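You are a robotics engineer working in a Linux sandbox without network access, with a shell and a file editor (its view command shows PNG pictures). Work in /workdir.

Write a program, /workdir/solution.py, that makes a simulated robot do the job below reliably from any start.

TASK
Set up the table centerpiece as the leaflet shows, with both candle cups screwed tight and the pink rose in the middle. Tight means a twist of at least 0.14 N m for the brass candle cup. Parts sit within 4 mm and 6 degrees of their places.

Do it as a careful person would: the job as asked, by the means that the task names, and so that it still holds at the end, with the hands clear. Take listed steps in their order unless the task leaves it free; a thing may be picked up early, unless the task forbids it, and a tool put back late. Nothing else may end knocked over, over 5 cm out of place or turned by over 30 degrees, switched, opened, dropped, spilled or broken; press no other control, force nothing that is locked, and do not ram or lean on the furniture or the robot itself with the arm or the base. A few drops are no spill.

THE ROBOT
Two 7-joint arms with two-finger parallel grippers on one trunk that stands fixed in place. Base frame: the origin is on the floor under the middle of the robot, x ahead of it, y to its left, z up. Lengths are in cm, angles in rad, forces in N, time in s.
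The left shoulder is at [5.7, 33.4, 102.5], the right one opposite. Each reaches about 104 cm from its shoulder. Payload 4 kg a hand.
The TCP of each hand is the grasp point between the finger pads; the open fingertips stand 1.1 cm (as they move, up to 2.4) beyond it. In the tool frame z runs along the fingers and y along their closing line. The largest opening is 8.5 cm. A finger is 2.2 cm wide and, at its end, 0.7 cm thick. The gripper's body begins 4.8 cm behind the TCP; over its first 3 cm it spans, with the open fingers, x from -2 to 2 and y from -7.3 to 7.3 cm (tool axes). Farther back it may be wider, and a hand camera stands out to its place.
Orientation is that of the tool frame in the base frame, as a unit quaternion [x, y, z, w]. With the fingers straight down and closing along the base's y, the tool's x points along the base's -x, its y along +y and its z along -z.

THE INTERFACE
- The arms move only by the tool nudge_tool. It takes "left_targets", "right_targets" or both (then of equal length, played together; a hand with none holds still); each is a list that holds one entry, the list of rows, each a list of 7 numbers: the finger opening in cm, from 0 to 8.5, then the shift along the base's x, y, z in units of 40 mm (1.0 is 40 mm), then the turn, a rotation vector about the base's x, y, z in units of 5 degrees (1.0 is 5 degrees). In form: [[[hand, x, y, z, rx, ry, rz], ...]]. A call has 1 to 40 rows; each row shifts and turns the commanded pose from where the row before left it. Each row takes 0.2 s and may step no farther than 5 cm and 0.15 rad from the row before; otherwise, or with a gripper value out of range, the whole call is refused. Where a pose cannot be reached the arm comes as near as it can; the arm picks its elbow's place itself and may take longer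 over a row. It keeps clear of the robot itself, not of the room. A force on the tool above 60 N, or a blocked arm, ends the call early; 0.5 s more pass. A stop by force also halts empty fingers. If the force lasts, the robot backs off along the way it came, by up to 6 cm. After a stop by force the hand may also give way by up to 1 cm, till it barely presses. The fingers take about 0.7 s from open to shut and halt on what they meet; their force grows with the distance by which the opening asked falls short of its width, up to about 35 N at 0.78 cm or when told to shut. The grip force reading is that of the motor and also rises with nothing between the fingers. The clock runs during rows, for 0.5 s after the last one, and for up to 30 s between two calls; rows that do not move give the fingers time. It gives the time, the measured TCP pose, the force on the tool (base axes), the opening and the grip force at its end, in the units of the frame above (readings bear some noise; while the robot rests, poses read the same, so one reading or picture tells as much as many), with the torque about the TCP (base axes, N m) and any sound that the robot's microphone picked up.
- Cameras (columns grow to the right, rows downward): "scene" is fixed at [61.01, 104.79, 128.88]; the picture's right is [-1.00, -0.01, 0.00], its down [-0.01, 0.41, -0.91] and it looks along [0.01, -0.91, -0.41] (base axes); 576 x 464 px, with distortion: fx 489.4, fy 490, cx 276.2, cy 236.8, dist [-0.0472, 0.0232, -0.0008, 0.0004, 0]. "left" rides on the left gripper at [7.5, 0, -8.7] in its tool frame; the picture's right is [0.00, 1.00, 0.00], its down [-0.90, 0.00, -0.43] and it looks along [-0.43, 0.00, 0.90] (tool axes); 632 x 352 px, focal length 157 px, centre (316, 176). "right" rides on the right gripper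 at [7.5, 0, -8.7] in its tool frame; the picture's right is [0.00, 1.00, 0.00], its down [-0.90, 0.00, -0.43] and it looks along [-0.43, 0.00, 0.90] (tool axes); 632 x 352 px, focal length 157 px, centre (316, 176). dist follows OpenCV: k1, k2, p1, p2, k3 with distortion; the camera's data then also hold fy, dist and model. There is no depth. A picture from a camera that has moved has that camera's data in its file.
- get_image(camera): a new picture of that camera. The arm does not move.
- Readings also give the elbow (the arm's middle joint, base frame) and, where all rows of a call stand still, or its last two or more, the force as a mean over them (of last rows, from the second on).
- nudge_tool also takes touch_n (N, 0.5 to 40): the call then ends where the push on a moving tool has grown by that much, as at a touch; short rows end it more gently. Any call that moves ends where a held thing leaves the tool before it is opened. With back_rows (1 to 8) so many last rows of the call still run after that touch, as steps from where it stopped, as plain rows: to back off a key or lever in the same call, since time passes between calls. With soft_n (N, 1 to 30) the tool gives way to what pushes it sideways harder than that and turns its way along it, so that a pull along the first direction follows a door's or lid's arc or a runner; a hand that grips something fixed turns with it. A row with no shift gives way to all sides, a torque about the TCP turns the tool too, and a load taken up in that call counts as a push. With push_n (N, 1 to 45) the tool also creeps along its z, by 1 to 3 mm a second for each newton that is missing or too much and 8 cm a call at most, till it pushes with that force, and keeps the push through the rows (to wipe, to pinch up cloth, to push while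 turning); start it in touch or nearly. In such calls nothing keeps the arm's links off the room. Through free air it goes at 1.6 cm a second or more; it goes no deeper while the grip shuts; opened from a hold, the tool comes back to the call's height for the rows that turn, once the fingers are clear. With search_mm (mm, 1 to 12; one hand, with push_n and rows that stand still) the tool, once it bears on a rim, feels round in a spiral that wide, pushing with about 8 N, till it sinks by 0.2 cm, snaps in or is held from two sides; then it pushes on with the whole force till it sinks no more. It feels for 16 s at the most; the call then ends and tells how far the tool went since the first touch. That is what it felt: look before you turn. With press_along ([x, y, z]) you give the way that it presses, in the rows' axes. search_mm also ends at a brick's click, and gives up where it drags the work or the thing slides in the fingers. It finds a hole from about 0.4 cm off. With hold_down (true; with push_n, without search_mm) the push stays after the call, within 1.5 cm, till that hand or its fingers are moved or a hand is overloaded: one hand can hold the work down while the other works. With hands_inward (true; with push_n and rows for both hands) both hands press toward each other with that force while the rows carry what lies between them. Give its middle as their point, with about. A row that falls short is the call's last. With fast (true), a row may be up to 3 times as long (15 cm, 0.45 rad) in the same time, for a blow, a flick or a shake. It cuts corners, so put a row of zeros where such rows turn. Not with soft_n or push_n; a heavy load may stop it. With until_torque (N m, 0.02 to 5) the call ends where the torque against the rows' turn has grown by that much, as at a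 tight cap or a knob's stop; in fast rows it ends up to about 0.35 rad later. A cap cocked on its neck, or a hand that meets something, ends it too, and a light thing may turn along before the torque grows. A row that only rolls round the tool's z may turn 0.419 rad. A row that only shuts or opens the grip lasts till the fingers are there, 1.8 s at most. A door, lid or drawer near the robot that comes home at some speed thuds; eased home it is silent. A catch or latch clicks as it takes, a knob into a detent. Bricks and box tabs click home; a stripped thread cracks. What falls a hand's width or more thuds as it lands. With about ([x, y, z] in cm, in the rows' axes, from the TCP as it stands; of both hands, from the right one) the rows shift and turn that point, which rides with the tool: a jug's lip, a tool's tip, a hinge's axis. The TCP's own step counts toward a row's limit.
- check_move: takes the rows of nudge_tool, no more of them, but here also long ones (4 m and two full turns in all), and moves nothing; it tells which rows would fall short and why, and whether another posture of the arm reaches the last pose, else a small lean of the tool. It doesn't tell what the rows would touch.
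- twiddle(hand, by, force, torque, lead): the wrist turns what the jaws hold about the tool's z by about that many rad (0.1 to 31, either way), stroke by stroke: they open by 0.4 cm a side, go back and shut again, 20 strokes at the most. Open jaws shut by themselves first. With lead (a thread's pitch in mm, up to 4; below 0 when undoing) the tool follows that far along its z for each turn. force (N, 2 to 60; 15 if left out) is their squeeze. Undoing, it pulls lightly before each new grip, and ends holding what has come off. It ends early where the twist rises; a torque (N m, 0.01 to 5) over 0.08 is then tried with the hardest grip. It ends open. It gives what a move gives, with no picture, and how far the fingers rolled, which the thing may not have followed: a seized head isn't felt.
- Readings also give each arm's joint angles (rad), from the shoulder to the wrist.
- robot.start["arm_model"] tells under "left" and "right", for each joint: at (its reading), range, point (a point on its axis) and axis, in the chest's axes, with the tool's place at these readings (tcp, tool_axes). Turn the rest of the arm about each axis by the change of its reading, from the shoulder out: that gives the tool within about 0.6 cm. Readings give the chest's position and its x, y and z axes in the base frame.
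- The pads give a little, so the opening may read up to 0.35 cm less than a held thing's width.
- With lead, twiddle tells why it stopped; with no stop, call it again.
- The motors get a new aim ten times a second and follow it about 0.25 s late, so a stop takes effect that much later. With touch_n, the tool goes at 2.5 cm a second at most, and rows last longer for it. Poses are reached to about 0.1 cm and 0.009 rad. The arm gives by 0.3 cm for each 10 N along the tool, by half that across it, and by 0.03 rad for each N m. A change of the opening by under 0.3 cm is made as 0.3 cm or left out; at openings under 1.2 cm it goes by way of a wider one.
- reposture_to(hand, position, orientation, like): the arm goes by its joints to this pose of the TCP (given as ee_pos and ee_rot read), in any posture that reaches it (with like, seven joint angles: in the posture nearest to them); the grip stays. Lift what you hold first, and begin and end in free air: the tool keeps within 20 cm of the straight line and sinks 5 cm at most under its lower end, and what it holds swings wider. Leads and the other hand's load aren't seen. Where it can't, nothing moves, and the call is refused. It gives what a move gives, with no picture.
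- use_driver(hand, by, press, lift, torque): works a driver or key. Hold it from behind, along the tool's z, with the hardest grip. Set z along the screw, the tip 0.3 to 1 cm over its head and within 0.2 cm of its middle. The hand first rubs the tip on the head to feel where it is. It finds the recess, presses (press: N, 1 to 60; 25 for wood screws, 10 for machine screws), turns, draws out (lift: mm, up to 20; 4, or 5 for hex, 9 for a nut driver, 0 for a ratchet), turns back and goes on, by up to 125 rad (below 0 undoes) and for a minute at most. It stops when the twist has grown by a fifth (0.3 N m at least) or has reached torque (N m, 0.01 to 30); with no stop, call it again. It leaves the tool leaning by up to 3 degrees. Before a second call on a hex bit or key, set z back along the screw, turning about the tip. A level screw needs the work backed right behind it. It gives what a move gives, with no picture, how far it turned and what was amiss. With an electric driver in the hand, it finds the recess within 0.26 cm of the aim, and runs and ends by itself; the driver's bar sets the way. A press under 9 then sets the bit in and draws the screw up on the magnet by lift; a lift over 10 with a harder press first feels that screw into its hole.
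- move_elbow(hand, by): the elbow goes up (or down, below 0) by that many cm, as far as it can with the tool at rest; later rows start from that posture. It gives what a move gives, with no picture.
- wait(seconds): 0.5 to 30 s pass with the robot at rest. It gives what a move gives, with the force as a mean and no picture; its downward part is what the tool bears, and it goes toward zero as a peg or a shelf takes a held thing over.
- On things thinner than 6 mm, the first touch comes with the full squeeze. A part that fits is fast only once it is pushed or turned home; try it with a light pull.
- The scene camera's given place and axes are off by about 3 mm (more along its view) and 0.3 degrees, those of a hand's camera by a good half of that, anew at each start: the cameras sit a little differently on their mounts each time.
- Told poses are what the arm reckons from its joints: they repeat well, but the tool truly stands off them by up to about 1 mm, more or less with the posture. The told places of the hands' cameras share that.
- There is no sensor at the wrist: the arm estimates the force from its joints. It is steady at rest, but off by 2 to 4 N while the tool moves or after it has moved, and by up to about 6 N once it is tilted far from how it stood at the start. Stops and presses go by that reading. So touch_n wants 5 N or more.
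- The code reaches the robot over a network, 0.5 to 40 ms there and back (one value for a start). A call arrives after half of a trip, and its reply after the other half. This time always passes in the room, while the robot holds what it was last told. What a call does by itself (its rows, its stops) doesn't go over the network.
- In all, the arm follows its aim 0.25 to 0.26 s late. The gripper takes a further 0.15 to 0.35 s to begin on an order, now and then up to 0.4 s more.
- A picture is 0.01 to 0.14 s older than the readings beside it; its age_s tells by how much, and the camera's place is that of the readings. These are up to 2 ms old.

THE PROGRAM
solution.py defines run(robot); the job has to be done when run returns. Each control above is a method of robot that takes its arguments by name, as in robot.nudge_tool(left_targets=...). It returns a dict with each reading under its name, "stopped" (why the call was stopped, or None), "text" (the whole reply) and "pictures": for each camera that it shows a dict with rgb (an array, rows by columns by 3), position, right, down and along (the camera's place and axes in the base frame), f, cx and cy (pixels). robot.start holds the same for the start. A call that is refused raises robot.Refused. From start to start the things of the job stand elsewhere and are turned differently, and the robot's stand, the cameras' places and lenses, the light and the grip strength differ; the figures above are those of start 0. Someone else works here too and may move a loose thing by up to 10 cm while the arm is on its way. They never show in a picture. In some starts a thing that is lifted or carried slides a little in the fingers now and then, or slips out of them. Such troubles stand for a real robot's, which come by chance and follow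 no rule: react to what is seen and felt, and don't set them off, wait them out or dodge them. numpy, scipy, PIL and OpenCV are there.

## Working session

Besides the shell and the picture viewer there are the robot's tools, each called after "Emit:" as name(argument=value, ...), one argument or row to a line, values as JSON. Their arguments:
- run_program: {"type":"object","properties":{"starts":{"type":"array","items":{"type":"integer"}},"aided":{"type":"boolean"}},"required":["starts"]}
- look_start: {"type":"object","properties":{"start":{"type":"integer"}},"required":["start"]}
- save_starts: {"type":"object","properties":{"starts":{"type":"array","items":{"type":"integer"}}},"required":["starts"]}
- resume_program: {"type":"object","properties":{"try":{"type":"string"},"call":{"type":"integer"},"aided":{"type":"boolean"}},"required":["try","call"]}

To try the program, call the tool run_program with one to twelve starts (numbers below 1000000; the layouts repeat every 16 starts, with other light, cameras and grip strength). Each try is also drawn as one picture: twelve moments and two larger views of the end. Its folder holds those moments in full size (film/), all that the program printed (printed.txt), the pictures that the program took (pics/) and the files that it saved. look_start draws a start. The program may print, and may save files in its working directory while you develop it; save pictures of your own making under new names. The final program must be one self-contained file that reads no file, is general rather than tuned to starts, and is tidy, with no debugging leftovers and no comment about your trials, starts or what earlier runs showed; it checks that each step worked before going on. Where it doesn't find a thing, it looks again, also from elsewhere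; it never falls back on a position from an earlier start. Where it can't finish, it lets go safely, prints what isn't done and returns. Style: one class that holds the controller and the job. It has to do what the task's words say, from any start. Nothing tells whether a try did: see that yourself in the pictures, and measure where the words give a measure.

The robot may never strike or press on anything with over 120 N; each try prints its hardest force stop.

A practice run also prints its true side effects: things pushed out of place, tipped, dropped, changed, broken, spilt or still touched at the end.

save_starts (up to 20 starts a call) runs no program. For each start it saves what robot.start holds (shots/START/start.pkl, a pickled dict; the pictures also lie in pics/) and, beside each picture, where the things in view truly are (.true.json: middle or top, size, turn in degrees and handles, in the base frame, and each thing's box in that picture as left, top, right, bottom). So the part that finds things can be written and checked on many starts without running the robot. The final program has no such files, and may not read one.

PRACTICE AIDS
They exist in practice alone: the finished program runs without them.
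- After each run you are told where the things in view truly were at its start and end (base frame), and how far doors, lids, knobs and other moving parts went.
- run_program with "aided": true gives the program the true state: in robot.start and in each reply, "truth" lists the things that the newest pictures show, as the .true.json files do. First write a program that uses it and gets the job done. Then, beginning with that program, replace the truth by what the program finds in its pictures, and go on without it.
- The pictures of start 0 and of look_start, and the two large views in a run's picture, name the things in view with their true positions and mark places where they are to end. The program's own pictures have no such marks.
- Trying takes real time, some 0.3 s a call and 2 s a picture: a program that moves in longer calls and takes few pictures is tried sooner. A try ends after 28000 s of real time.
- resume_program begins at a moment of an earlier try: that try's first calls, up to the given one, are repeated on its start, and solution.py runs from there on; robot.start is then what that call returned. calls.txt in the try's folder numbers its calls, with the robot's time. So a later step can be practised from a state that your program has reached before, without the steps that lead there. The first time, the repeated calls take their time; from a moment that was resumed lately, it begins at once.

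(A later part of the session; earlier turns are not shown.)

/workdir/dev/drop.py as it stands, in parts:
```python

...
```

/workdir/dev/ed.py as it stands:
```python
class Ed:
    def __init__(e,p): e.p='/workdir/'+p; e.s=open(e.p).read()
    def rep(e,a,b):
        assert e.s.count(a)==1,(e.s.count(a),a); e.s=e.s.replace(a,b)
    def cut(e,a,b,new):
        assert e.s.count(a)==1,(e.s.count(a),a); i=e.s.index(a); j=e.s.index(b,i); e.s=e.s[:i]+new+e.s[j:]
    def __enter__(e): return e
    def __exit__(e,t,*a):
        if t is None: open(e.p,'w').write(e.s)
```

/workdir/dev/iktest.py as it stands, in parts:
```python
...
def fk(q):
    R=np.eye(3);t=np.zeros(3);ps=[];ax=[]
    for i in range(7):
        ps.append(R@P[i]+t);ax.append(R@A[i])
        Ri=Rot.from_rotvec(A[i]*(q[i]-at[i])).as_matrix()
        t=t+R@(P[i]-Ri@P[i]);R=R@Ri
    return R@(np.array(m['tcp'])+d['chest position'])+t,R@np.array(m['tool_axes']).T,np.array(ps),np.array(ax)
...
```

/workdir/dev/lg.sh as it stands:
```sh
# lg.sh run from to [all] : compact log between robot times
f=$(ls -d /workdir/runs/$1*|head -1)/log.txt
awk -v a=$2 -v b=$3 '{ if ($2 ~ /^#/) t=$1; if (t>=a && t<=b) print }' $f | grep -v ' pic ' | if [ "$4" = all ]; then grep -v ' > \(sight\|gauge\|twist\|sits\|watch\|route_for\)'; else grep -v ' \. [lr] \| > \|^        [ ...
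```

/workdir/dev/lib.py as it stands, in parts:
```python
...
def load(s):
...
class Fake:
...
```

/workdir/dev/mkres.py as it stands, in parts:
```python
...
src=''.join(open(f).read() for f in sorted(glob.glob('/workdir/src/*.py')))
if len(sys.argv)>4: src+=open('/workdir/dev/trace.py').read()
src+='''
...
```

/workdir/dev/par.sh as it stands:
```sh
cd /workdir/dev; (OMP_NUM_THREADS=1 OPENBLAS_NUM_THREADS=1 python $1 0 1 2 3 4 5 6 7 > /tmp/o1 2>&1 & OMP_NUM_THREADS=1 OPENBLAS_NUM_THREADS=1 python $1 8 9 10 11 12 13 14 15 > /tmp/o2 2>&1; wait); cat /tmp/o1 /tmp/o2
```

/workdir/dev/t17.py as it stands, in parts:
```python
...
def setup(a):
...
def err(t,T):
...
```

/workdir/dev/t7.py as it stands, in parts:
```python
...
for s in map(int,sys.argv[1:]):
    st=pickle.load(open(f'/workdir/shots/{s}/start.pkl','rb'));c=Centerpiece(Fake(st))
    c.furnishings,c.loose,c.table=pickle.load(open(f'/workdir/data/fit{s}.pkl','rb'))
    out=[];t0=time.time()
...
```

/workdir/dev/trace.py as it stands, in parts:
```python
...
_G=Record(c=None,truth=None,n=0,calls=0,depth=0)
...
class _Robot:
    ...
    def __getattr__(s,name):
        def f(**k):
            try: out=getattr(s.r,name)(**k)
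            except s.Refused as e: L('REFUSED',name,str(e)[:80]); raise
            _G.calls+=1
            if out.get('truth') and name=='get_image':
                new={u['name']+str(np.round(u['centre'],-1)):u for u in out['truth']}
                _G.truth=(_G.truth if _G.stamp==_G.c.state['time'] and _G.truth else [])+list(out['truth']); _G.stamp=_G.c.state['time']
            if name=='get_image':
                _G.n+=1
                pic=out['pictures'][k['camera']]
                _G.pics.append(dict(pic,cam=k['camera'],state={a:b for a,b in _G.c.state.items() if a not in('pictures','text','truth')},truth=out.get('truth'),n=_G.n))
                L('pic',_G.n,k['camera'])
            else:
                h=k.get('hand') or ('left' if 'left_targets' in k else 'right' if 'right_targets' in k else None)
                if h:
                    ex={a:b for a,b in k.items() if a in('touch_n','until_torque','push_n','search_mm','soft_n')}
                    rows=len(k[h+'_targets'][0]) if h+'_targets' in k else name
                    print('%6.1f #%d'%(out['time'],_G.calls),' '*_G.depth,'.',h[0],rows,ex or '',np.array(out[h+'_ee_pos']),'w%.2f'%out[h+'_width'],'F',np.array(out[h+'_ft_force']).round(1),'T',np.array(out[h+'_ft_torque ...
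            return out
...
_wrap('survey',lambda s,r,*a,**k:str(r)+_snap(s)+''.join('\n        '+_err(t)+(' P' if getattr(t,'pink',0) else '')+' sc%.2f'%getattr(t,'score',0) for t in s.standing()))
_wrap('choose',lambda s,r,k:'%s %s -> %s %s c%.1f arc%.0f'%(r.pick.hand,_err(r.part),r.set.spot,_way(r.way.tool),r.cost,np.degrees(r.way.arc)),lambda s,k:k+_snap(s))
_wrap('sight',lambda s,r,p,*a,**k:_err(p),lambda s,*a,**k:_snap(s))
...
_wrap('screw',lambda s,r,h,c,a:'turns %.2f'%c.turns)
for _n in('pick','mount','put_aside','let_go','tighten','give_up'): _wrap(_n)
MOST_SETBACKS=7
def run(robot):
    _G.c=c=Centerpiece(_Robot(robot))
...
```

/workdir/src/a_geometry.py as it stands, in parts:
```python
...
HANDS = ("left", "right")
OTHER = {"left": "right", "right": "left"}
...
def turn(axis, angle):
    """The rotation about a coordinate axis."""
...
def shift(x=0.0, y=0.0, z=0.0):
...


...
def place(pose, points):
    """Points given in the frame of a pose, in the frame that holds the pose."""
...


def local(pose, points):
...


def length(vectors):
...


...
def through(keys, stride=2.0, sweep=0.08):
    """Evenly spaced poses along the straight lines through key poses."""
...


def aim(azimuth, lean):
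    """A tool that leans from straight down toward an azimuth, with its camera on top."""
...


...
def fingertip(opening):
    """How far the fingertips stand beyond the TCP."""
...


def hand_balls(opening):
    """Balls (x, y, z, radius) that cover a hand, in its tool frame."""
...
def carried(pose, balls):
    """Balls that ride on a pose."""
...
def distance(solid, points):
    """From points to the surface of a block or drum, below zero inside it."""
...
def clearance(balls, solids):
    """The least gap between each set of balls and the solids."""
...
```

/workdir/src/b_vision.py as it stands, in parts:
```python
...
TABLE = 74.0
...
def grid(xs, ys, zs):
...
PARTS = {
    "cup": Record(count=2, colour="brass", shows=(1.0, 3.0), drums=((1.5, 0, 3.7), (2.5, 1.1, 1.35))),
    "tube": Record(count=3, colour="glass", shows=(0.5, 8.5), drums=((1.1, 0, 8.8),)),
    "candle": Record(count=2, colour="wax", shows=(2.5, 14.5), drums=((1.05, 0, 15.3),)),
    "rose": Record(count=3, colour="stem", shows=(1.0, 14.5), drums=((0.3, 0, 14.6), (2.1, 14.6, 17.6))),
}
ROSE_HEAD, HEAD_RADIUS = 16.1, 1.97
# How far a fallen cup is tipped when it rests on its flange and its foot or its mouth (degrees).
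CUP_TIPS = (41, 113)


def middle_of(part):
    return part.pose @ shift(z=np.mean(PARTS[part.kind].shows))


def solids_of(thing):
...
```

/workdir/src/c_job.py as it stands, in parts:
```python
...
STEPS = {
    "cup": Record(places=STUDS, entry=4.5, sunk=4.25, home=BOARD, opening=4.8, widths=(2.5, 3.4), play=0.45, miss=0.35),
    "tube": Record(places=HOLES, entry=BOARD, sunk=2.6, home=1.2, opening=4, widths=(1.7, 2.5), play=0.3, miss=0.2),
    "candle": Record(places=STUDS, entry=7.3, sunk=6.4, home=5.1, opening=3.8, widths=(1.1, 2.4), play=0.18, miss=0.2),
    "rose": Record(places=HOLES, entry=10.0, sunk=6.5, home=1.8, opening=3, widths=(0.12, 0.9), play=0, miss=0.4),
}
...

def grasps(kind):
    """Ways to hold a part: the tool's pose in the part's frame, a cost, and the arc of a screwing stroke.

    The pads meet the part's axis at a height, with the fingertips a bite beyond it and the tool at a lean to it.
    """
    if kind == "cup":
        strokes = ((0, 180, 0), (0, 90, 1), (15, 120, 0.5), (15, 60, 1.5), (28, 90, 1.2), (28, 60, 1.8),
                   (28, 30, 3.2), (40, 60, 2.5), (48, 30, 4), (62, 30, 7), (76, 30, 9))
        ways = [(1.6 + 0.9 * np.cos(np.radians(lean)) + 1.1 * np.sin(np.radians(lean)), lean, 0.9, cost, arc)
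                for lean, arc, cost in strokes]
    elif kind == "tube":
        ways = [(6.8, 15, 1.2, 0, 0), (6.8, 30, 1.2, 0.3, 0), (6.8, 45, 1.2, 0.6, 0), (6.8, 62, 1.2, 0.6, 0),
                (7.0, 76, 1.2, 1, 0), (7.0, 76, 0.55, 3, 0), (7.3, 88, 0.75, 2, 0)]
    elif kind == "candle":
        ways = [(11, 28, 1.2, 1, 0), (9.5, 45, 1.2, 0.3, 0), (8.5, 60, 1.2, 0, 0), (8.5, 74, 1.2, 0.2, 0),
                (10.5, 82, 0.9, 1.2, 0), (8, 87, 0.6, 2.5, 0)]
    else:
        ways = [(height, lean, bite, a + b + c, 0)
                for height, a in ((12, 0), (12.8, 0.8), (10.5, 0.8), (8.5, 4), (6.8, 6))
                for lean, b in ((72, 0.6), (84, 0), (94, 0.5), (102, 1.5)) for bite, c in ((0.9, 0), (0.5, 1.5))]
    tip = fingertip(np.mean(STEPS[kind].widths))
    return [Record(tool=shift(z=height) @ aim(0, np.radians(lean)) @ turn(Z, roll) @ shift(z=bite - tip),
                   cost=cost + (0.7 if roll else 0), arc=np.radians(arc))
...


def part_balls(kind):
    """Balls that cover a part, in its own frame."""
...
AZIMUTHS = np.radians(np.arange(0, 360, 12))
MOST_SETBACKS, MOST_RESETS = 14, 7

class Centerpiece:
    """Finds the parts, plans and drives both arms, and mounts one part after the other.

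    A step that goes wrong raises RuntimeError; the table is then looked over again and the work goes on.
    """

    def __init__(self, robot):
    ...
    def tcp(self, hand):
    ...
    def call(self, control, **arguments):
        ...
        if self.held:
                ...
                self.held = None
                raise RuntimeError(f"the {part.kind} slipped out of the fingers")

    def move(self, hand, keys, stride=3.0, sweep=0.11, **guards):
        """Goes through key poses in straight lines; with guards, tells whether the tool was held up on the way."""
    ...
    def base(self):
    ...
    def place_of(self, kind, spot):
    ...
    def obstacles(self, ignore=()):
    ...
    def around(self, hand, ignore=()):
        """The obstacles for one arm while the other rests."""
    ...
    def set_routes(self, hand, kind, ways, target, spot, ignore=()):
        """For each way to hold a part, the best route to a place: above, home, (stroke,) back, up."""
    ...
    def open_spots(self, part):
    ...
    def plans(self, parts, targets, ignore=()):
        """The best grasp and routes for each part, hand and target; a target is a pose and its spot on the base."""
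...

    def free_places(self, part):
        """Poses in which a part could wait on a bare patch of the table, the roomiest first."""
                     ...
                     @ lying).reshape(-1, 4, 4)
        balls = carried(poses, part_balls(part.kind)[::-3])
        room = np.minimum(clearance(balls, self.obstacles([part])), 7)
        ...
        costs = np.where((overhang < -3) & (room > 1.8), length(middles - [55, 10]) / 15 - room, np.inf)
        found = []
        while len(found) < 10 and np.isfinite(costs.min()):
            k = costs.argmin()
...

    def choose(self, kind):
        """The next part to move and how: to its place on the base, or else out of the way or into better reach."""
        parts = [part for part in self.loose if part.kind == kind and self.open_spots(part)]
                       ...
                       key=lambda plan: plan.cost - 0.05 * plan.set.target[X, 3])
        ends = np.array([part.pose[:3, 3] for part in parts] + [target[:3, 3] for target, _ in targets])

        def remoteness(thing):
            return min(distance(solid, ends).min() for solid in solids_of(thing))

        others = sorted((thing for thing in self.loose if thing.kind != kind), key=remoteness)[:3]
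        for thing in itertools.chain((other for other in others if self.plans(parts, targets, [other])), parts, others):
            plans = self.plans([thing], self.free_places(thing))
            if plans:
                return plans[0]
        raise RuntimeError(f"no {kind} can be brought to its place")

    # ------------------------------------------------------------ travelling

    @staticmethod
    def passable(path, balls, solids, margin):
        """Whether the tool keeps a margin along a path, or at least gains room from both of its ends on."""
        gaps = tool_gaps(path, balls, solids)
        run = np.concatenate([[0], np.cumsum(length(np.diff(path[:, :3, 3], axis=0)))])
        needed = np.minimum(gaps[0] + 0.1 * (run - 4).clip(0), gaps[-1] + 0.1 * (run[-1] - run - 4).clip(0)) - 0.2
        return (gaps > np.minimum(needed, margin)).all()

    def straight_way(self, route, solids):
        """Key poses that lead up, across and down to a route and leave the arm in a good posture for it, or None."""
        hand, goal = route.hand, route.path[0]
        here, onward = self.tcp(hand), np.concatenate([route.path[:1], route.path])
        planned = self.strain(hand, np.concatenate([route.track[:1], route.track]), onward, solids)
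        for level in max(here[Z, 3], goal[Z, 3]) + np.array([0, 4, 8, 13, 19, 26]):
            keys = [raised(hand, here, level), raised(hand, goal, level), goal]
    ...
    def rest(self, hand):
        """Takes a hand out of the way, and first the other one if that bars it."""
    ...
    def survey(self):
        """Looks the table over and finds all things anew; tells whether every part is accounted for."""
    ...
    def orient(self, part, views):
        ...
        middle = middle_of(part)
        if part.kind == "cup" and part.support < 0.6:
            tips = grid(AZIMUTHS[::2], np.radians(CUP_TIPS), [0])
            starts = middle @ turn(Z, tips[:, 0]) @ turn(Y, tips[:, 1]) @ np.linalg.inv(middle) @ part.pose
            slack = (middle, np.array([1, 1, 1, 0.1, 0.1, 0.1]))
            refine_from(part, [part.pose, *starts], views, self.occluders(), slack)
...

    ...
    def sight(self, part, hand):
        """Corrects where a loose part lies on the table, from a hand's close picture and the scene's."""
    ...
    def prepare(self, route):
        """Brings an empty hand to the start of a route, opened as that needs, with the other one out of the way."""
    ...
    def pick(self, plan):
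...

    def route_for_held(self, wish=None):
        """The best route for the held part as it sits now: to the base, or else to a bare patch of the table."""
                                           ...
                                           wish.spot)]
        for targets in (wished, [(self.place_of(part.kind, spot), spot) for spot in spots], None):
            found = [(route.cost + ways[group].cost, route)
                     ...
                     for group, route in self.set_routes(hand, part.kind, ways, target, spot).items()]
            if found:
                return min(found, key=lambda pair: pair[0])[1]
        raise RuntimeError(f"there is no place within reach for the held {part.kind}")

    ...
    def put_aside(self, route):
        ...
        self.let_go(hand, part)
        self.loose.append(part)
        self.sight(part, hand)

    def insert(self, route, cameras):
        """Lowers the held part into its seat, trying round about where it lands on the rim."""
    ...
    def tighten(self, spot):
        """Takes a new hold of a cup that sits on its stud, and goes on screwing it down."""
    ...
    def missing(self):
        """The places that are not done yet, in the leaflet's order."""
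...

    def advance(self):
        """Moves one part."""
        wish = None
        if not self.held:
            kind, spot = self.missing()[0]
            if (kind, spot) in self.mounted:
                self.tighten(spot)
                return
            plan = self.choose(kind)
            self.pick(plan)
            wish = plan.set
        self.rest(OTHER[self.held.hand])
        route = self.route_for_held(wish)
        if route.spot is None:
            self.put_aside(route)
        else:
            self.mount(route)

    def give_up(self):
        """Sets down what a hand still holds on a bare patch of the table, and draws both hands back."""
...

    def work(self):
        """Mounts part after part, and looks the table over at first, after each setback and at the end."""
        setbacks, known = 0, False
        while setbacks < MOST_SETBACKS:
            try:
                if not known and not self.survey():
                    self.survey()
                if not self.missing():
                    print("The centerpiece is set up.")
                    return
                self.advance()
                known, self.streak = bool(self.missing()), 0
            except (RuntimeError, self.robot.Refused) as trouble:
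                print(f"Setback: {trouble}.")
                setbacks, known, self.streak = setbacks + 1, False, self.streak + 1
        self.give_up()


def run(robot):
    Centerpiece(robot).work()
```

```bash
cd /workdir && cat > dev/drops.py <<'EOF'
# what became of each dropped part
import glob,re,sys
for d in sorted(glob.glob('/workdir/runs/%s_*'%sys.argv[1])):
    L=open(d+'/log.txt').read().split('\n');print(d[-11:])
    for i,l in enumerate(L):
        if 'DROP' in l:
            kind=re.search(r'DROP (\w+)@',l)[1];j=next((j for j in range(i,len(L)) if '< survey' in L[j]),None)
            if j is None: continue
            b=next(k for k in range(i,0,-1) if '< survey' in L[k]);old=[x.split('] t')[0] for x in L[b+1:b+15]]
            import numpy as np
            pos=lambda x:np.array(re.search(r'@\[([^]]*)\]',x)[1].split(),float)
            oldp=[pos(x) for x in L[b+1:b+15] if '@' in x and not x.strip()[0].isdigit()]
            new=[re.sub(r' +',' ',x) for x in L[j+1:j+15] if x.strip().startswith(kind+'@') and min(np.linalg.norm(pos(x)-p) for p in oldp)>.6 and not(abs(pos(x)[2]-{'cup':79.5,'tube':79.6,'candle':86.6,'rose':84.6}[kind])<.15)]
            print('  ',re.sub(r' +',' ',re.sub(r'ERR.*sup[\d.]+','',l)),'=>',L[j].split()[1],L[j].split()[-1],*[re.sub(' sc.*','',x) for x in new])
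EOF
python dev/drops.py 039 | sed 's/\[ /[/g; s/ \]/]/g' | cut -c1-210
```

```text
039_start32
    92.0 #60 DROP cup@[66.6 33.88 80.1] t0.1 h4.3 => #108 True  cup@[63.31 31.36 76.16] t114.8 ERR[0.11 -0.04 0.06] -0.2 sup0.70
    565.2 #311 DROP tube@[91.57 48.38 82.73] t0.1 h4.2 => #356 True
    772.4 #459 DROP candle@[58.41 -9.09 91.42] t0.2 h8.7 => #504 True
    960.6 #582 DROP rose@[48.71 1.11 87.84] t1.4 h4.3 => #631 False  rose@[66.8 -6.79 75.13] t83.4 ERR[0.3 -0.69 -0.07] -0.6 sup0.71 P  rose@[37.31 13.94 75.16] t83.7 ERR[0.11 -0.06 -0.04] -0.3 sup0.85
039_start33
    279.1 #151 DROP cup@[60.61 15.54 82.75] t0.0 h6.8 => #196 True  cup@[59.56 11.4 76.12] t114.5 ERR[-0.04 -0.1 0.02] -0.5 sup0.76
    370.0 #208 DROP rose@[69.15 -5.33 82.18] t83.9 h7.0 => #258 True  rose@[68.61 0.27 75.22] t84.1 ERR[-0.09 -0.13 0.02] 0.1 sup0.84 P
039_start35
    91.7 #55 DROP cup@[77.86 9.61 84.52] t0.3 h8.6 => #100 True  cup@[81.51 15.3 75.87] t34.2 ERR[-0.09 -0.1 0.07] -145.8 sup0.55
039_start36
    509.3 #265 DROP tube@[80.84 21.1 86.16] t0.1 h7.7 => #310 True
    709.5 #413 DROP candle@[51.75 -3.73 86.68] t0.1 h4.0 => #459 True
    967.4 #583 DROP rose@[32.87 24.52 81.49] t84.2 h6.2 => #628 False
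039_start37
    91.0 #55 DROP cup@[69.66 13.49 82.01] t0.3 h6.2 => #103 True
    552.7 #281 DROP tube@[92.14 41.75 83.84] t0.2 h5.5 => #329 True  tube@[99.04 41.89 75.05] t91.1 ERR[0.04 0.09 -0.05] 1.1 sup0.80
    722.0 #402 DROP candle@[89.92 32.39 90.37] t0.1 h7.7 => #447 True
    841.4 #479 DROP rose@[54.87 0.16 81.05] t83.8 h5.8 => #524 True  rose@[54.78 -4.35 75.21] t84.0 ERR[-0.02 0.05 0.01] 0.0 sup0.84 P
039_start39
    95.3 #60 DROP cup@[35.99 25.46 82.24] t0.4 h6.4 => #104 True
    479.1 #235 DROP tube@[91.58 27.36 84.87] t0.1 h6.4 => #280 True  tube@[94.61 32.32 75.11] t90.0 ERR[0.11 -0.08 0.01] 0.0 sup0.92
    720.6 #399 DROP candle@[71.5 21.49 89.63] t0.2 h8.2 => #443 True  candle@[71.43 21.28 81.52] t0.1 ERR[0.03 -0.12 0.02] 0.1 sup0.95
039_start40
    94.4 #60 DROP cup@[62.21 16.49 83.48] t0.2 h7.5 => #105 True  cup@[61.75 19.69 76.17] t114.9 ERR[-0.15 -0.11 0.07] -0.1 sup0.80
    659.6 #394 DROP tube@[81.9 2.4 85.83] t0.2 h7.4 => #439 True
    870.5 #550 DROP candle@[50.62 -22.99 87.49] t0.2 h4.8 => #598 True
   1147.7 #733 DROP rose@[62.78 -10.63 83.15] t84.0 h7.8 => #780 True  rose@[67.02 -5.58 75.19] t83.9 ERR[-0.18 -0.08 -0.01] -0.1 sup0.86 P
039_start43
    94.6 #60 DROP cup@[94.28 37.84 84.58] t0.2 h8.7 => #105 True  cup@[93.76 39.9 76.17] t49.7 ERR[0.06 0. -0.03] 1.7 sup0.76
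    539.0 #280 DROP tube@[53.38 29.41 84.2] t0.1 h5.7 => #330 False
039_start45
    97.9 #63 DROP cup@[58.72 22.06 82.91] t0.0 h7.0 => #108 True  cup@[62.25 23.7 76.09] t114.5 ERR[-0.05 0.1 -0.01] -0.5 sup0.90
    343.2 #179 DROP tube@[73.85 32.17 86.47] t0.1 h8.0 => #224 True
    464.2 #256 DROP candle@[91.29 31.56 89.58] t0.1 h6.8 => #301 True
   4182.6 #3126 DROP rose@[32.29 1.95 79.17] t82.8 h4.1 => #3170 False
039_start46
    91.6 #60 DROP cup@[54.86 17.64 81.42] t0.3 h5.5 => #105 True  cup@[53.67 15.97 76.16] t48.8 ERR[-0.13 -0.03 -0.04] 0.8 sup0.82
    505.2 #262 DROP tube@[85.85 7.35 85.41] t0.4 h6.9 => #307 True
    729.0 #435 DROP candle@[55.27 -20.15 89.92] t0.2 h7.2 => #480 True
    925.9 #568 DROP rose@[46.05 -9.27 90.82] t0.7 h7.4 => #618 False
```

```bash
cd /workdir && grep -n "! .*slipped" runs/039_start33/log.txt runs/039_start40/log.txt runs/039_start45/log.txt runs/039_start37/log.txt | grep -v "advance" | sed 's/  */ /g; s/runs.039_//; s/log.txt//; s/RuntimeError//; s/out of the fingers//' | cut -c1-90; sh dev/lg.sh 039_start33 430 620 | cut -c1-150 | grep -v "sits\|survey"; sh dev/lg.sh 039_start40 1215 1262 all | cut -c1-170 | grep -v sits | tail -12
```

```text
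start33/:190: 281.8 #153 ! pick ('the cup slipped ') 
start33/:261: 372.7 #210 ! pick ('the rose slipped ') 
start33/:608: 737.7 #447 ! pick ('the rose slipped ') 
start33/:739: 874.4 #539 ! pick ('the rose slipped ') 
start33/:806: 960.1 #593 ! pick ('the rose slipped ') 
start40/:74: 97.0 #62 ! pick ('the cup slipped ') 
start40/:462: 662.3 #396 ! pick ('the tube slipped ') 
start40/:693: 872.9 #552 ! pick ('the candle slipped ') 
start40/:879:1063.2 #679 ! pick ('the rose slipped ') 
start40/:957:1150.3 #735 ! pick ('the rose slipped ') 
start45/:77: 100.6 #65 ! pick ('the cup slipped ') 
start45/:226: 345.9 #181 ! pick ('the tube slipped ') 
start45/:330: 466.9 #258 ! pick ('the candle slipped ') 
start45/:1966:1726.3 #1244 ! pick ('the tube slipped ') 
start45/:2194:1931.6 #1394 ! pick ('the tube slipped ') 
start45/:3162:2704.8 #1985 ! pick ('the tube slipped ') 
start45/:4925:4056.3 #3046 ! pick ('the tube slipped ') 
start45/:5034:4185.6 #3128 ! pick ('the rose slipped ') 
start45/:10009:7939.0 #6111 ! pick ('the candle slipped ') 
start45/:15113:11877.8 #9171 ! pick ('the candle slipped ') 
start45/:21148:16537.3 #12785 ! pick ('the candle slipped ') 
start37/:69: 93.7 #57 ! pick ('the cup slipped ') 
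start37/:360: 555.6 #283 ! pick ('the tube slipped ') 
start37/:535: 724.9 #404 ! pick ('the candle slipped ') 
start37/:645: 844.0 #481 ! pick ('the rose slipped ') 
start37/:4487:4134.1 #2860 ! pick ('the candle slipped ') 
 437.1 #258 < choose right rose@[68.61 0.27 75.22] t84.1 ERR[-0.09 -0.13 0.02] 0.1 sup0.84 -> None h12.0 t72 c4.9 arc0
 459.5 #262 < sight rose@[68.61 0.3 75.22] t84.1 ERR[-0.09 -0.1 0.02] 0.1 sup0.81
 461.0 #265 < sight rose@[68.66 0.27 75.22] t84.1 ERR[-0.04 -0.13 0.02] 0.1 sup0.53
 469.3 #270 < route_for_held None c1.2 arc0
 482.1 #278 < sight rose@[56.37 19.98 75.27] t83.7 ERR[-0.03 -0.02 0.07] -0.3 sup0.90
 482.1 #278 < choose right rose@[56.37 19.98 75.27] t83.7 ERR[-0.03 -0.02 0.07] -0.3 sup0.90 -> None h12.0 t84 c0.8 arc0
 487.1 #281 < sight rose@[56.3 19.95 75.25] t83.7 ERR[-0.1 -0.05 0.05] -0.3 sup0.88
 488.6 #284 < sight rose@[56.26 19.97 75.25] t83.7 ERR[-0.14 -0.03 0.05] -0.3 sup0.84
 496.8 #289 < route_for_held None c0.0 arc0
 509.7 #297 < sight rose@[69.79 -6.61 75.28] t83.8 ERR[-0.31 -0.21 0.08] -0.2 sup0.52
 509.7 #297 < choose left rose@[69.79 -6.61 75.28] t83.8 ERR[-0.31 -0.21 0.08] -0.2 sup0.52 -> None h12.0 t84 c0.5 arc0
 524.9 #302 < sight rose@[70.04 -6.58 75.27] t83.8 ERR[-0.06 -0.18 0.07] -0.2 sup0.93
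 526.4 #305 < sight rose@[70.05 -6.57 75.27] t83.8 ERR[-0.05 -0.17 0.07] -0.2 sup0.92
 534.4 #310 < route_for_held None c0.1 arc0
 550.3 #318 < sight rose@[55.5 20.27 75.25] t83.5 ERR[-0. -0.03 0.05] -0.5 sup0.75
 550.3 #318 < choose left rose@[55.5 20.27 75.25] t83.5 ERR[-0. -0.03 0.05] -0.5 sup0.75 -> None h12.0 t84 c0.2 arc0
 554.7 #321 < sight rose@[55.46 20.31 75.24] t83.5 ERR[-0.04 0.01 0.04] -0.5 sup0.90
 556.2 #324 < sight rose@[55.47 20.32 75.24] t83.5 ERR[-0.03 0.02 0.04] -0.5 sup0.88
 564.3 #329 < route_for_held None c0.1 arc0
 575.2 #337 < sight rose@[55.82 19.6 75.23] t83.3 ERR[0.02 0. 0.03] -0.7 sup0.89
 575.2 #337 < choose left rose@[55.82 19.6 75.23] t83.3 ERR[0.02 0. 0.03] -0.7 sup0.89 -> None h12.0 t84 c0.2 arc0
 579.6 #340 < sight rose@[55.79 19.59 75.23] t83.3 ERR[-0.01 -0.01 0.03] -0.7 sup0.91
 581.1 #343 < sight rose@[55.8 19.6 75.22] t83.4 ERR[-0. 0. 0.02] -0.6 sup0.88
 589.4 #348 < route_for_held None c0.1 arc0
 600.6 #356 < sight rose@[55.84 19.67 75.36] t83.4 ERR[0.04 0.07 0.16] -0.6 sup0.90
 600.6 #356 < choose left rose@[55.84 19.67 75.36] t83.4 ERR[0.04 0.07 0.16] -0.6 sup0.90 -> None h12.0 t84 c0.2 arc0
 605.2 #359 < sight rose@[55.83 19.66 75.34] t83.4 ERR[0.03 0.06 0.14] -0.6 sup0.89
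 606.8 #362 < sight rose@[55.84 19.64 75.32] t83.4 ERR[0.04 0.04 0.12] -0.6 sup0.89
 614.9 #367 < route_for_held None c0.1 arc0
1243.7 #797 . r reposture_to [61.24 3.38 112.64] w0.40 F [1.5 -3.1 -3.6] T [0.05 -0.64 0.59] 
1245.0 #798 . r 4 [61.32 3.28 102.5] w0.40 F [1. -1.9 -0.7] T [0.14 -0.1 0.59] 
1250.4 #799 . l 24 [64.98 23.37 93.4] w3.85 F [0.4 0.1 0.6] T [0.02 0.39 0.07] 
1250.4 #799 < watch True
1250.4 #802 < gauge False rose@[62.82 3.11 98.82] t0.4 ERR[-0.08 -0.09 0.02] 0.4 sup0.92 h12.3 t85 | base@[62.85 3.19 76.24] t0.0 ERR[-0.15 -0.11 0.04] -0.1 sup0.74
1252.6 #803 . r 4 {'touch_n': 9} [61.32 3.34 99.42] w0.40 F [2.1 -2.2 -0.4] T [0.14 -0.08 0.61] 
1253.8 #804 . r 3 {'touch_n': 9} [61.36 3.44 97.68] w0.40 F [2.3 -3.2 -2.] T [0.09 -0.24 0.69] 
1253.8 #807 < gauge False rose@[62.84 3.27 94.09] t0.2 ERR[-0.06 -0.13 0.09] -0.8 sup0.89 h12.3 t84 | base@[62.85 3.19 76.24] t0.0 ERR[-0.15 -0.11 0.04] -0.1 sup0.74
1255.5 #808 . r 3 {'touch_n': 9} [61.45 3.36 96.83] w0.40 F [0.3 -4.3 0.5] T [0.07 0.1 0.91] 
1261.0 #809 . r 25 {'touch_n': 6} [61.42 3.36 89.8] w0.40 F [0.7 -2.1 -2.2] T [0.07 -0.4 0.65] 
1261.0 #809 > tube_offset 
1261.0 #812 < tube_offset [0.06 -0.04 0.] rose@[62.9 3.19 86.2] t0.2 ERR[-0.1 -0.11 0.] -0.8 sup0.70 | tube@[62.91 3.16 79.6] t0.0 ERR[-0.09 -0.04 -0.] 0.0 sup0.63
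```

```bash
cd /workdir/dev && python - <<'EOF'
from ed import *
with Ed('src/b_vision.py') as e:
    e.rep('''# How far a fallen cup is tipped when it rests on its flange and its foot or its mouth (degrees).
CUP_TIPS = (41, 113)
''','''# How each kind of part can lie on the table: how far it is tipped (degrees), and the height of its foot.
LYING = {"cup": ((114, 2.85), (48, 0.85), (180, 3.7)), "tube": ((90, 1.05),), "candle": ((90, 1.05),),
         "rose": ((83.5, 0.3),)}
''')
with Ed('src/c_job.py') as e:
    e.rep("widths=(2.5, 3.4)","widths=(1.8, 3.4)")
    e.rep('''                for lean, arc, cost in strokes]
''','''                for lean, arc, cost in strokes] + [(0.1, 180, 0.9, 3, 30), (-0.15, 165, 0.9, 3, 30)]
''')
    e.rep('''(7.0, 76, 1.2, 1, 0), (7.0, 76, 0.55, 3, 0), (7.3, 88, 0.75, 2, 0)]''','''(7.0, 76, 1.2, 1, 0), (7.0, 76, 0.55, 3, 0), (7.3, 88, 0.75, 2, 0)]
        ways += [(4.4, lean, 0.4, 5, 0) for lean in (45, 60, 90, 120, 135)]''')
    e.rep('''(10.5, 82, 0.9, 1.2, 0), (8, 87, 0.6, 2.5, 0)]''','''(10.5, 82, 0.9, 1.2, 0), (8, 87, 0.6, 2.5, 0)]
        ways += [(7, lean, 0.3, 5, 0) for lean in (45, 60, 105, 120, 135)]''')
    e.cut('''    def free_places(self, part):''','''        balls = carried(poses, part_balls(part.kind)[::-3])''','''    def free_places(self, part, lying):
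        """Poses in which a part could wait on a bare patch of the table, upright or lying, the roomiest first."""
        poses = self.base.pose @ shift(*grid(np.arange(-24, 46, 3), np.arange(-18, 19, 2), [0]).T)
        if lying:
            tip, height = LYING[part.kind][0]
            rests = shift(-np.mean(PARTS[part.kind].shows), 0, height) @ turn(Y, np.radians(tip))
            poses = (poses[:, None] @ turn(Z, np.radians(np.arange(0, 360, 15))) @ rests).reshape(-1, 4, 4)
''')
    e.cut('''        ends = np.array([part.pose[:3, 3] for part in parts]''','''    # ------------------------------------------------------------ travelling''','''        ends = np.array([part.pose[:3, 3] for part in parts] + [target[:3, 3] for target, _ in targets])

        def remoteness(thing):
            return min(distance(solid, ends).min() for solid in solids_of(thing))

        def helps(plan):
            """Whether a part can go to the base once the thing is where the plan takes it."""
            before, plan.part.pose = plan.part.pose, plan.set.target
            found = self.plans(parts, targets)
            plan.part.pose = before
            return bool(found)

        others = sorted((thing for thing in self.loose if thing.kind != kind), key=remoteness)[:3]
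        blockers = [other for other in others if self.plans(parts, targets, [other])]
        if not blockers and self.plans(parts, targets, others):
            blockers = others
        detours = []
        for thing in blockers + parts:
            for lying in (False, True)[thing.kind == "rose":]:
                for plan in self.plans([thing], self.free_places(thing, lying))[:8]:
                    if helps(plan):
                        return plan
                    detours.append(plan)
        if not detours:
            raise RuntimeError(f"no {kind} can be brought to its place")
        return detours[self.random.integers(len(detours))]

''')
    e.cut('''        for targets in (wished, [(self.place_of''','''            if found:
                return min(found, key=lambda pair: pair[0])[1]
        raise''','''        patches = (self.free_places(part, lying) for lying in (False, True)[part.kind == "rose":])
        for targets in itertools.chain([wished, [(self.place_of(part.kind, spot), spot) for spot in spots]], patches):
            found = [(route.cost + ways[group].cost, route) for target, spot in targets
                     for group, route in self.set_routes(hand, part.kind, ways, target, spot).items()]
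''')
    e.rep('''        self.loose.append(part)
        self.sight(part, hand)

    def insert''','''        self.loose.append(part)

    def insert''')
    e.cut('''        if part.kind == "cup" and part.support < 0.6:''','''            slack = (middle, np.array([1, 1, 1, 0.1, 0.1, 0.1]))''','''        if part.kind == "cup" and part.support < 0.7:
            tips = grid(AZIMUTHS[::2], np.radians([tip for tip, _ in LYING["cup"]]), [0])
            starts = middle @ turn(Z, tips[:, 0]) @ turn(Y, tips[:, 1]) @ np.linalg.inv(middle) @ part.pose
''')
    e.cut('''    def advance(self):''','''    def give_up(self):''','''    def advance(self):
        """Moves one part; tells whether that has gone to its place on the base."""
        wish = None
        if not self.held:
            kind, spot = self.missing()[0]
            if (kind, spot) in self.mounted:
                self.tighten(spot)
                return True
            plan = self.choose(kind)
            self.pick(plan)
            wish = plan.set
        self.rest(OTHER[self.held.hand])
        route = self.route_for_held(wish)
        (self.put_aside if route.spot is None else self.mount)(route)
        return route.spot is not None

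''')
    e.cut('''    def work(self):''','''def run(robot)''','''    def work(self):
        """Mounts part after part, and looks the table over at first, after each detour or setback, and at the end."""
        setbacks, known = 0, False
        while setbacks < MOST_SETBACKS and self.streak < MOST_IN_A_ROW:
            try:
                if not known and not self.survey():
                    self.survey()
                if not self.missing():
                    print("The centerpiece is set up.")
                    return
                if self.advance():
                    known, self.streak = bool(self.missing()), 0
                    continue
            except (RuntimeError, self.robot.Refused) as trouble:
                print(f"Setback: {trouble}.")
            setbacks, known, self.streak = setbacks + 1, False, self.streak + 1
        self.give_up()


''')
    e.rep("MOST_SETBACKS, MOST_RESETS = 14, 7","MOST_SETBACKS, MOST_IN_A_ROW, MOST_RESETS = 24, 8, 7")
with Ed('dev/trace.py') as e:
    e.rep("            _G.calls+=1\n","            _G.calls+=1\n            if out['time']>2600: raise TimeoutError('dev time limit')\n")
    e.rep("MOST_SETBACKS=7\n","MOST_IN_A_ROW=5\n")
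EOF
sed -i '/^MOST_SETBACKS=12/d' drop.py
cat > t20.py <<'EOF'
# survey (optional) and the planner's choices from a snapshot
from t17 import *
def way(w): return 'h%.1f t%.0f'%(place(w,np.array([[0,0,1.4]]))[0,2],np.degrees(np.arccos(np.clip(-w[2,2],-1,1))))
for a in sys.argv[1:]:
    c,V,T=setup(a);c.held=None;ok=c.survey();kind=c.missing()[0][0];print(a,ok,[(t.kind,err(t,T)[0],'%.0f'%err(t,T)[1],err(t,T)[2]['tilt'],t.pose[:3,2],'%.2f'%t.support) for t in c.loose if t.kind==kind and t.pose[2,2]<.99])
    for i in range(5):
        if c.missing()[0][0]!=kind: break
        t0=time.time()
        try: p=c.choose(kind)
        except RuntimeError as e: print('  FAIL',e,'%.0fs'%(time.time()-t0));break
        print('  ',p.part.kind,p.part.pose[:3,3],p.pick.hand,way(p.way.tool),'->',p.set.spot,p.set.target[:3,3],p.set.target[:3,2],'c%.1f %.0fs'%(p.cost,time.time()-t0),flush=True)
        p.part.pose=p.set.target;p.part.done=True
        if p.set.spot is not None: c.loose=[x for x in c.loose if x is not p.part];c.mounted[p.part.kind,p.set.spot]=p.part
EOF
export OMP_NUM_THREADS=1 OPENBLAS_NUM_THREADS=1; (timeout 550 python t20.py 039_start33:196 039_start35:100 039_start45:301 > /tmp/o1 2>&1 & timeout 550 python t20.py 039_start37:447 039_start39:443 > /tmp/o2 2>&1; wait); cat /tmp/o1 /tmp/o2 | sed 's/array//g; s/  */ /g'
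```

```text
039_start33:196 True [('cup', ([-0.03, -0.1 , 0.02]), '-0', 115, ([ 0.17, -0.89, -0.42]), '0.75')]
 cup [59.25 13.05 76.89] left h-0.2 t165 -> None [56.78 21.38 76.8 ] [ 0.01 0.91 -0.41] c4.9 2s
 cup [56.78 21.38 76.8 ] left h3.1 t40 -> -15.5 [56.26 -2.42 77.55] [ 0. -0. 1.] c5.0 0s
039_start35:100 True [('cup', ([-0.07, -0.07, -0.05]), '-1', 180, ([-0.01, 0.01, -1. ]), '0.98')]
 cup [48.22 12.41 74.02] left h2.9 t15 -> 15.5 [76.95 22.51 77.57] [-0. -0. 1.] c1.1 4s
 cup [81.55 15.32 77.6 ] left h-0.2 t165 -> None [55.45 25.06 76.82] [ 0.03 0.91 -0.41] c6.2 1s
 cup [55.45 25.06 76.82] left h3.0 t62 -> -15.5 [54.37 1.27 77.57] [-0. -0. 1.] c9.5 0s
Traceback (most recent call last):
 File "/workdir/dev/t20.py", line 5, in <module>
 c,V,T=setup(a);c.held=None;ok=c.survey();kind=c.missing()[0][0];print(a,ok,[(t.kind,err(t,T)[0],'%.0f'%err(t,T)[1],err(t,T)[2]['tilt'],t.pose[:3,2],'%.2f'%t.support) for t in c.loose if t.kind==kind and t.pose[2,2]<.99])
 ~~~~~^^^
 File "/workdir/dev/t17.py", line 9, in setup
 r,k=a.split(':');k=int(k);P=run_pics(r);S=run_snap(r,k);ns=[S['n']]
 ~~~~~~~~^^^
 File "/workdir/dev/lib.py", line 18, in run_pics
 def run_pics(n): return {p['n']:p for p in pickle.load(open(run_dir(n)+'/views.pkl','rb'))}
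 ~~~~^^^^^^^^^^^^^^^^^^^^^^^^^^^^^^
FileNotFoundError: [Errno 2] No such file or directory: '/workdir/runs/039_start45/views.pkl'
039_start37:447 True [('tube', ([ 0.16, 0.01, -0.21]), '1', 90, ([ 1. , 0.05, -0.03]), '0.82')]
 FAIL no tube can be brought to its place 0s
Traceback (most recent call last):
 File "/workdir/dev/t20.py", line 5, in <module>
 c,V,T=setup(a);c.held=None;ok=c.survey();kind=c.missing()[0][0];print(a,ok,[(t.kind,err(t,T)[0],'%.0f'%err(t,T)[1],err(t,T)[2]['tilt'],t.pose[:3,2],'%.2f'%t.support) for t in c.loose if t.kind==kind and t.pose[2,2]<.99])
 ~~~~~^^^
 File "/workdir/dev/t17.py", line 9, in setup
 r,k=a.split(':');k=int(k);P=run_pics(r);S=run_snap(r,k);ns=[S['n']]
 ~~~~~~~~^^^
 File "/workdir/dev/lib.py", line 18, in run_pics
 def run_pics(n): return {p['n']:p for p in pickle.load(open(run_dir(n)+'/views.pkl','rb'))}
 ~~~~^^^^^^^^^^^^^^^^^^^^^^^^^^^^^^
FileNotFoundError: [Errno 2] No such file or directory: '/workdir/runs/039_start39/views.pkl'
```

```bash
cd /workdir/dev && python - <<'EOF'
from ed import *
with Ed('src/c_job.py') as e:
    e.rep('''        ways += [(4.4, lean, 0.4, 5, 0) for lean in (45, 60, 90, 120, 135)]''','''        ways += [(height, lean, bite, 4, 0) for height in (2, 4.4, 6.8) for lean, bite in OFF_THE_TABLE]''')
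    e.rep('''        ways += [(7, lean, 0.3, 5, 0) for lean in (45, 60, 105, 120, 135)]''','''        ways += [(height, lean, bite - 0.1, 4, 0) for height in (4, 8.5) for lean, bite in OFF_THE_TABLE]''')
    e.rep('''

def grasps(kind):''','''# The leans and bites with which the fingertips stay off the table when they take a lying tube or candle.
OFF_THE_TABLE = ((45, 0.1), (60, 0.35), (90, 0.7), (120, 0.35), (135, 0.1))


def grasps(kind):''')
EOF
cat > t21.py <<'EOF'
# can the planner cope with a part that has fallen near where it stood?
from lib import *
rng=np.random.default_rng(int(sys.argv[1]))
for s in map(int,sys.argv[1:]):
    st=pickle.load(open(f'/workdir/shots/{s}/start.pkl','rb'));out=[];t0=time.time()
    for kind in('cup','tube','candle','rose')*2:
        c=Centerpiece(Fake(st));c.furnishings,c.loose,c.table=pickle.load(open(f'/workdir/data/fit{s}.pkl','rb'))
        ks=list(STEPS);mine=[p for p in c.loose if p.kind==kind];part=mine[rng.integers(len(mine))]
        keep=c.open_spots(part)[rng.integers(len(c.open_spots(part)))]
        for p in list(c.loose):
            if p is not part and ks.index(p.kind)<=ks.index(kind):
                sp=[x for x in c.open_spots(p) if (p.kind,x)!=(kind,keep)][0];p.pose=c.place_of(p.kind,sp);p.done=True;c.mounted[p.kind,sp]=p;c.loose=[x for x in c.loose if x is not p]
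        o=middle_of(part)[:2,3]
        while True:
            tip,h=LYING[kind][rng.integers(len(LYING[kind]))]
            pose=shift(*(o+rng.normal(0,4,2)),TABLE)@turn(Z,rng.uniform(0,6.3))@shift(-np.mean(PARTS[kind].shows),0,h)@turn(Y,np.radians(tip))
            B=carried(pose,part_balls(kind))
            if clearance(B,c.obstacles([part]))>0 and (np.abs(local(c.table.pose,B[:,:3]))-c.table.half)[:,:2].max()<0: break
        part.pose=pose;seq=''
        for i in range(5):
            try: p=c.choose(kind)
            except RuntimeError as e: seq+='FAIL%s%s'%(middle_of(part)[:2,3].round(),pose[:3,2].round(1));break
            seq+=p.part.kind[0]+('' if p.set.spot is not None else '_' if p.set.target[2,2]<.9 else '|')
            p.part.pose=p.set.target
            if p.set.spot is not None: break
        else: seq+='LOOP'
        out.append(seq)
    print(s,'%.0fs'%(time.time()-t0),*out,flush=True)
EOF
timeout 570 sh par.sh t21.py | sed 's/  */ /g'
```

```text
0 6s c t FAIL[106. 33.][ 0.2 -1. 0. ] FAIL[55. 4.][-0.6 0.8 0.1] c t_t c_c r
1 6s c_c FAIL[104. 24.][-0.4 0.9 0. ] FAIL[108. 16.][-0.8 0.6 0. ] r FAIL[68. -1.][ 0.9 0.1 -0.4] t FAIL[104. 14.][-0.1 1. 0. ] r
2 13s c_c_c_r_c FAIL[89. 49.][ 0.2 -1. 0. ] c r c t_t c r
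3 6s c_c FAIL[81. 43.][-0.3 0.9 0. ] FAIL[ 56. -10.][ 0.7 -0.8 0. ] r c t FAIL[100. 23.][-0.4 0.9 0. ] r
4 10s FAIL[40. 21.][-0.7 0.6 -0.4] t_t FAIL[83. 38.][ 0.6 -0.8 0. ] r c_c_r_c t c r
5 9s c t_t FAIL[48. 5.][ 0.9 -0.5 0. ] FAIL[38. 12.][-0.7 0.7 0.1] c FAIL[94. 45.][-0.1 1. 0. ] r_c r
6 77s c t FAIL[95. 15.][0.5 0.9 0. ] r c|t_t|t_r_LOOP t FAIL[92. 30.][-0.6 0.8 0. ] FAIL[38. 0.][0.9 0.3 0.1]
7 9s c FAIL[94. 27.][ 1. -0.3 0. ] c r c_c t_t c_c r
8 8s c_c t FAIL[ 58. -24.][0.4 0.9 0. ] FAIL[ 43. -23.][ 0.6 -0.8 0.1] c_c t_t c r
9 11s c_c_c_c_c_LOOP t c r r_c t FAIL[114. 19.][0.2 1. 0. ] r
10 13s c_c_r_c t FAIL[93. 17.][ 1. -0.1 0. ] r c t_t c r
11 4s c t c r FAIL[95. 42.][-0. -0. -1.] t_t FAIL[97. 23.][-0.1 -1. 0. ] r
12 9s c_c FAIL[83. 6.][-0.5 0.9 0. ] c_c FAIL[39. 0.][ 0.7 -0.7 0.1] c t c r
13 8s r_c t c r c t FAIL[ 58. -11.][ 0.7 -0.7 0. ] r
14 11s t|c FAIL[85. 16.][0.8 0.6 0. ] c r c t c r
15 13s FAIL[67. 18.][ 0.9 0. -0.4] t c r c_c_c_c t FAIL[ 60. -15.][-0.5 0.9 0. ] r
```

```bash
cd /workdir/dev && python - <<'EOF'
from ed import *
with Ed('src/b_vision.py') as e:
    e.cut('''# How each kind of part can lie''','''

def middle_of''','''# How each kind of part can rest on the table: how far it is tipped (degrees), and the height of its foot.
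RESTS = {"cup": ((0, 0), (48, 0.85), (114, 2.85)), "tube": ((0, 0), (90, 1.05)), "candle": ((0, 0), (90, 1.05)),
         "rose": ((83.5, 0.3),)}
''')
with Ed('src/c_job.py') as e:
    e.cut('''    def free_places(self, part, lying):''','''        found = []
        while len(found) < 10''','''    def roominess(self, part, poses):
        """How good poses on the table are for a part: how far from other things, and how near to both hands."""
        balls = carried(poses, part_balls(part.kind)[::-3])
        room = np.minimum(clearance(balls, self.obstacles([part])), 7)
        overhang = (np.abs(local(self.table.pose, balls[..., :3])) - self.table.half)[..., :2].max((-1, -2))
        return np.where(overhang < -3, room, -np.inf), length(balls[..., :2].mean(-2) - [55, 10]) / 15

    def free_places(self, part, tip, height):
        """Poses in which a part could wait on a bare patch of the table, the roomiest first."""
        spots = self.base.pose @ shift(*grid(np.arange(-24, 46, 3), np.arange(-18, 19, 2), [0]).T)
        rest = turn(Y, np.radians(tip))
        rest = turn(Z, AZIMUTHS if tip else [0]) @ shift(-rest[X, Z] * np.mean(PARTS[part.kind].shows), 0, height) @ rest
        poses, middles = (spots[:, None] @ rest).reshape(-1, 4, 4), np.repeat(spots[:, :2, 3], len(rest), 0)
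        room, remote = self.roominess(part, poses)
        costs = np.where(room > 1.8, remote - room, np.inf)
''')
    e.rep('''    def roominess(self, part, poses):
        """How good poses on the table are for a part: how far from other things, and how near to both hands."""''','''    def roominess(self, part, poses):
        """For poses of a part on the table: its gap to other things, and a cost for being far from the hands."""''')
    e.cut('''        detours = []
        for thing in blockers + parts:''','''    # ------------------------------------------------------------ travelling''','''        detours = []
        for thing in blockers + parts:
            for rest in RESTS[thing.kind]:
                for plan in self.plans([thing], self.free_places(thing, *rest))[:8]:
                    if helps(plan):
                        return plan
                    detours.append((plan.part.pose[Z, Z] - plan.set.target[Z, Z] + self.random.random() / 3, plan))
        return min(detours, key=lambda pair: pair[0])[1] if detours else None

    def shove_routes(self, part):
        """Routes on which shut fingers push a fallen part toward a roomier, nearer spot: above, down, along, up."""
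        spans = (11, 14, 17) if part.kind == "rose" else np.linspace(0, PARTS[part.kind].drums[0][2], 5)
        span, heading, azimuth, lean = np.array(list(itertools.product(
            spans, AZIMUTHS[::2], AZIMUTHS[::2], np.radians([5, 30, 50])))).T
        ways = turn(Z, heading)[:, :3, X]
        tips = (part.pose @ shift(z=span))[:, :3, 3] - 3.5 * ways
        start = shift(tips[:, X], tips[:, Y], TABLE + 0.35 + np.sin(lean)) @ aim(azimuth, lean) @ shift(z=-fingertip(0))
        end = shift(*9 * ways.T) @ start
        room, remote = self.roominess(part, shift(*7 * ways.T) @ part.pose)
        free = clearance(carried(through([shift(z=7) @ start, start]), hand_balls(0)), solids_of(part)).min(-1) > 0.4
        costs = np.where(free & (room > 0), 8 * remote - room + np.abs(span - np.mean(spans)) / 3, np.inf)
        return [route for hand in HANDS
                for route in self.routes(hand, [shift(z=7) @ start, start, end, shift(z=7) @ end],
                                         np.arange(len(start)) // 45, 0, self.around(hand, [part]), costs).values()]

''')
    e.rep('''        """The next part to move and how: to its place on the base, or else out of the way or into better reach."""''',
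          '''        """The next part to carry and how: to the base, or else out of the way or into better reach; or None."""''')
    e.rep('''        patches = (self.free_places(part, lying) for lying in (False, True)[part.kind == "rose":])''','''        patches = (self.free_places(part, *rest) for rest in RESTS[part.kind])''')
    e.rep('''np.radians([tip for tip, _ in LYING["cup"]]), [0])''','''np.radians([48, 114, 180]), [0])''')
    e.rep('''            plan = self.choose(kind)
            self.pick(plan)
''','''            plan = self.choose(kind)
            if not plan:
                self.shove(kind)
                return False
            self.pick(plan)
''')
    e.rep('''    def route_for_held(self''','''    def shove(self, kind):
        """Pushes a fallen part that no hand can take a little way into the open."""
        routes = [route for part in self.loose if part.kind == kind and abs(part.pose[Z, Z]) < 0.9
                  for route in self.shove_routes(part)]
        if not routes:
            raise RuntimeError(f"no {kind} can be brought to its place")
        route = min(routes, key=lambda route: route.cost)
        self.prepare(route)
        if not self.move(route.hand, [route.keys[1]], stride=0.5, touch_n=7):
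            self.move(route.hand, [route.keys[2]], stride=0.3, touch_n=7)
        self.move(route.hand, [shift(z=7) @ self.tcp(route.hand)], stride=1)

    def route_for_held(self''')
with Ed('dev/trace.py') as e:
    e.rep("lambda s,r,k:'%s %s -> %s %s c%.1f arc%.0f'%(","lambda s,r,k:r and '%s %s -> %s %s c%.1f arc%.0f'%(")
    e.rep("'tighten','give_up')","'tighten','give_up','shove')")
with Ed('dev/t21.py') as e:
    e.rep("tip,h=LYING[kind][rng.integers(len(LYING[kind]))]","LY={k:[r for r in v if r[0]] for k,v in RESTS.items()};LY['cup']+=[(180,3.7)];tip,h=LY[kind][rng.integers(len(LY[kind]))]")
    e.rep("            seq+=p.part.kind[0]","""            if not p:
                R=c.shove_routes(part) if abs(part.pose[2,2])<.9 else []
                if not R: seq+='FAIL%s%s'%(middle_of(part)[:2,3].round(),pose[:3,2].round(1));break
                r=min(R,key=lambda r:r.cost);part.pose=shift(*(r.keys[2]-r.keys[1])[:3,3]*7/9)@part.pose;seq+='>';continue
            seq+=p.part.kind[0]""")
    e.rep("range(5)","range(7)")
EOF
timeout 570 sh par.sh t21.py | sed 's/  */ /g'
```

```text
0 7s c_c t FAIL[106. 33.][ 0.2 -1. 0. ] FAIL[55. 4.][-0.6 0.8 0.1] c t_t c_c r
1 7s c_c FAIL[104. 24.][-0.4 0.9 0. ] FAIL[108. 16.][-0.8 0.6 0. ] r c t FAIL[104. 14.][-0.1 1. 0. ] r
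2 14s c_r_c >>FAIL[98. 40.][ 0.2 -1. 0. ] c r >c_c t_t c r
3 11s c_c >>>>>FAIL[103. 21.][-0.3 0.9 0. ] FAIL[ 56. -10.][ 0.7 -0.8 0. ] r c_c t FAIL[100. 23.][-0.4 0.9 0. ] r
4 12s c t_t FAIL[83. 38.][ 0.6 -0.8 0. ] r c_c_c t c r
5 16s >c_c t_t FAIL[48. 5.][ 0.9 -0.5 0. ] >r c_c >>FAIL[100. 33.][-0.1 1. 0. ] r_c r
6 5s c t >FAIL[99. 21.][0.5 0.9 0. ] r c t FAIL[92. 30.][-0.6 0.8 0. ] FAIL[38. 0.][0.9 0.3 0.1]
7 12s >>c_c FAIL[94. 27.][ 1. -0.3 0. ] c r c t_t c_c r
8 8s c t FAIL[ 58. -24.][0.4 0.9 0. ] FAIL[ 43. -23.][ 0.6 -0.8 0.1] c t_t c r
9 33s r_c t c r c|r_c t FAIL[114. 19.][0.2 1. 0. ] r
10 22s c_>c_c_c_r_c t FAIL[93. 17.][ 1. -0.1 0. ] r c t_t c r
11 8s >>>>FAIL[99. 28.][ 0.1 0.9 -0.4] t c r FAIL[95. 42.][-0. -0. -1.] t_t >FAIL[102. 17.][-0.1 -1. 0. ] r
12 9s c_c >t c_c FAIL[39. 0.][ 0.7 -0.7 0.1] c t c r
13 7s c t c r c t FAIL[ 58. -11.][ 0.7 -0.7 0. ] r
14 7s c FAIL[85. 16.][0.8 0.6 0. ] c r c_c t c r
15 7s c t c r c_c t FAIL[ 60. -15.][-0.5 0.9 0. ] r
```

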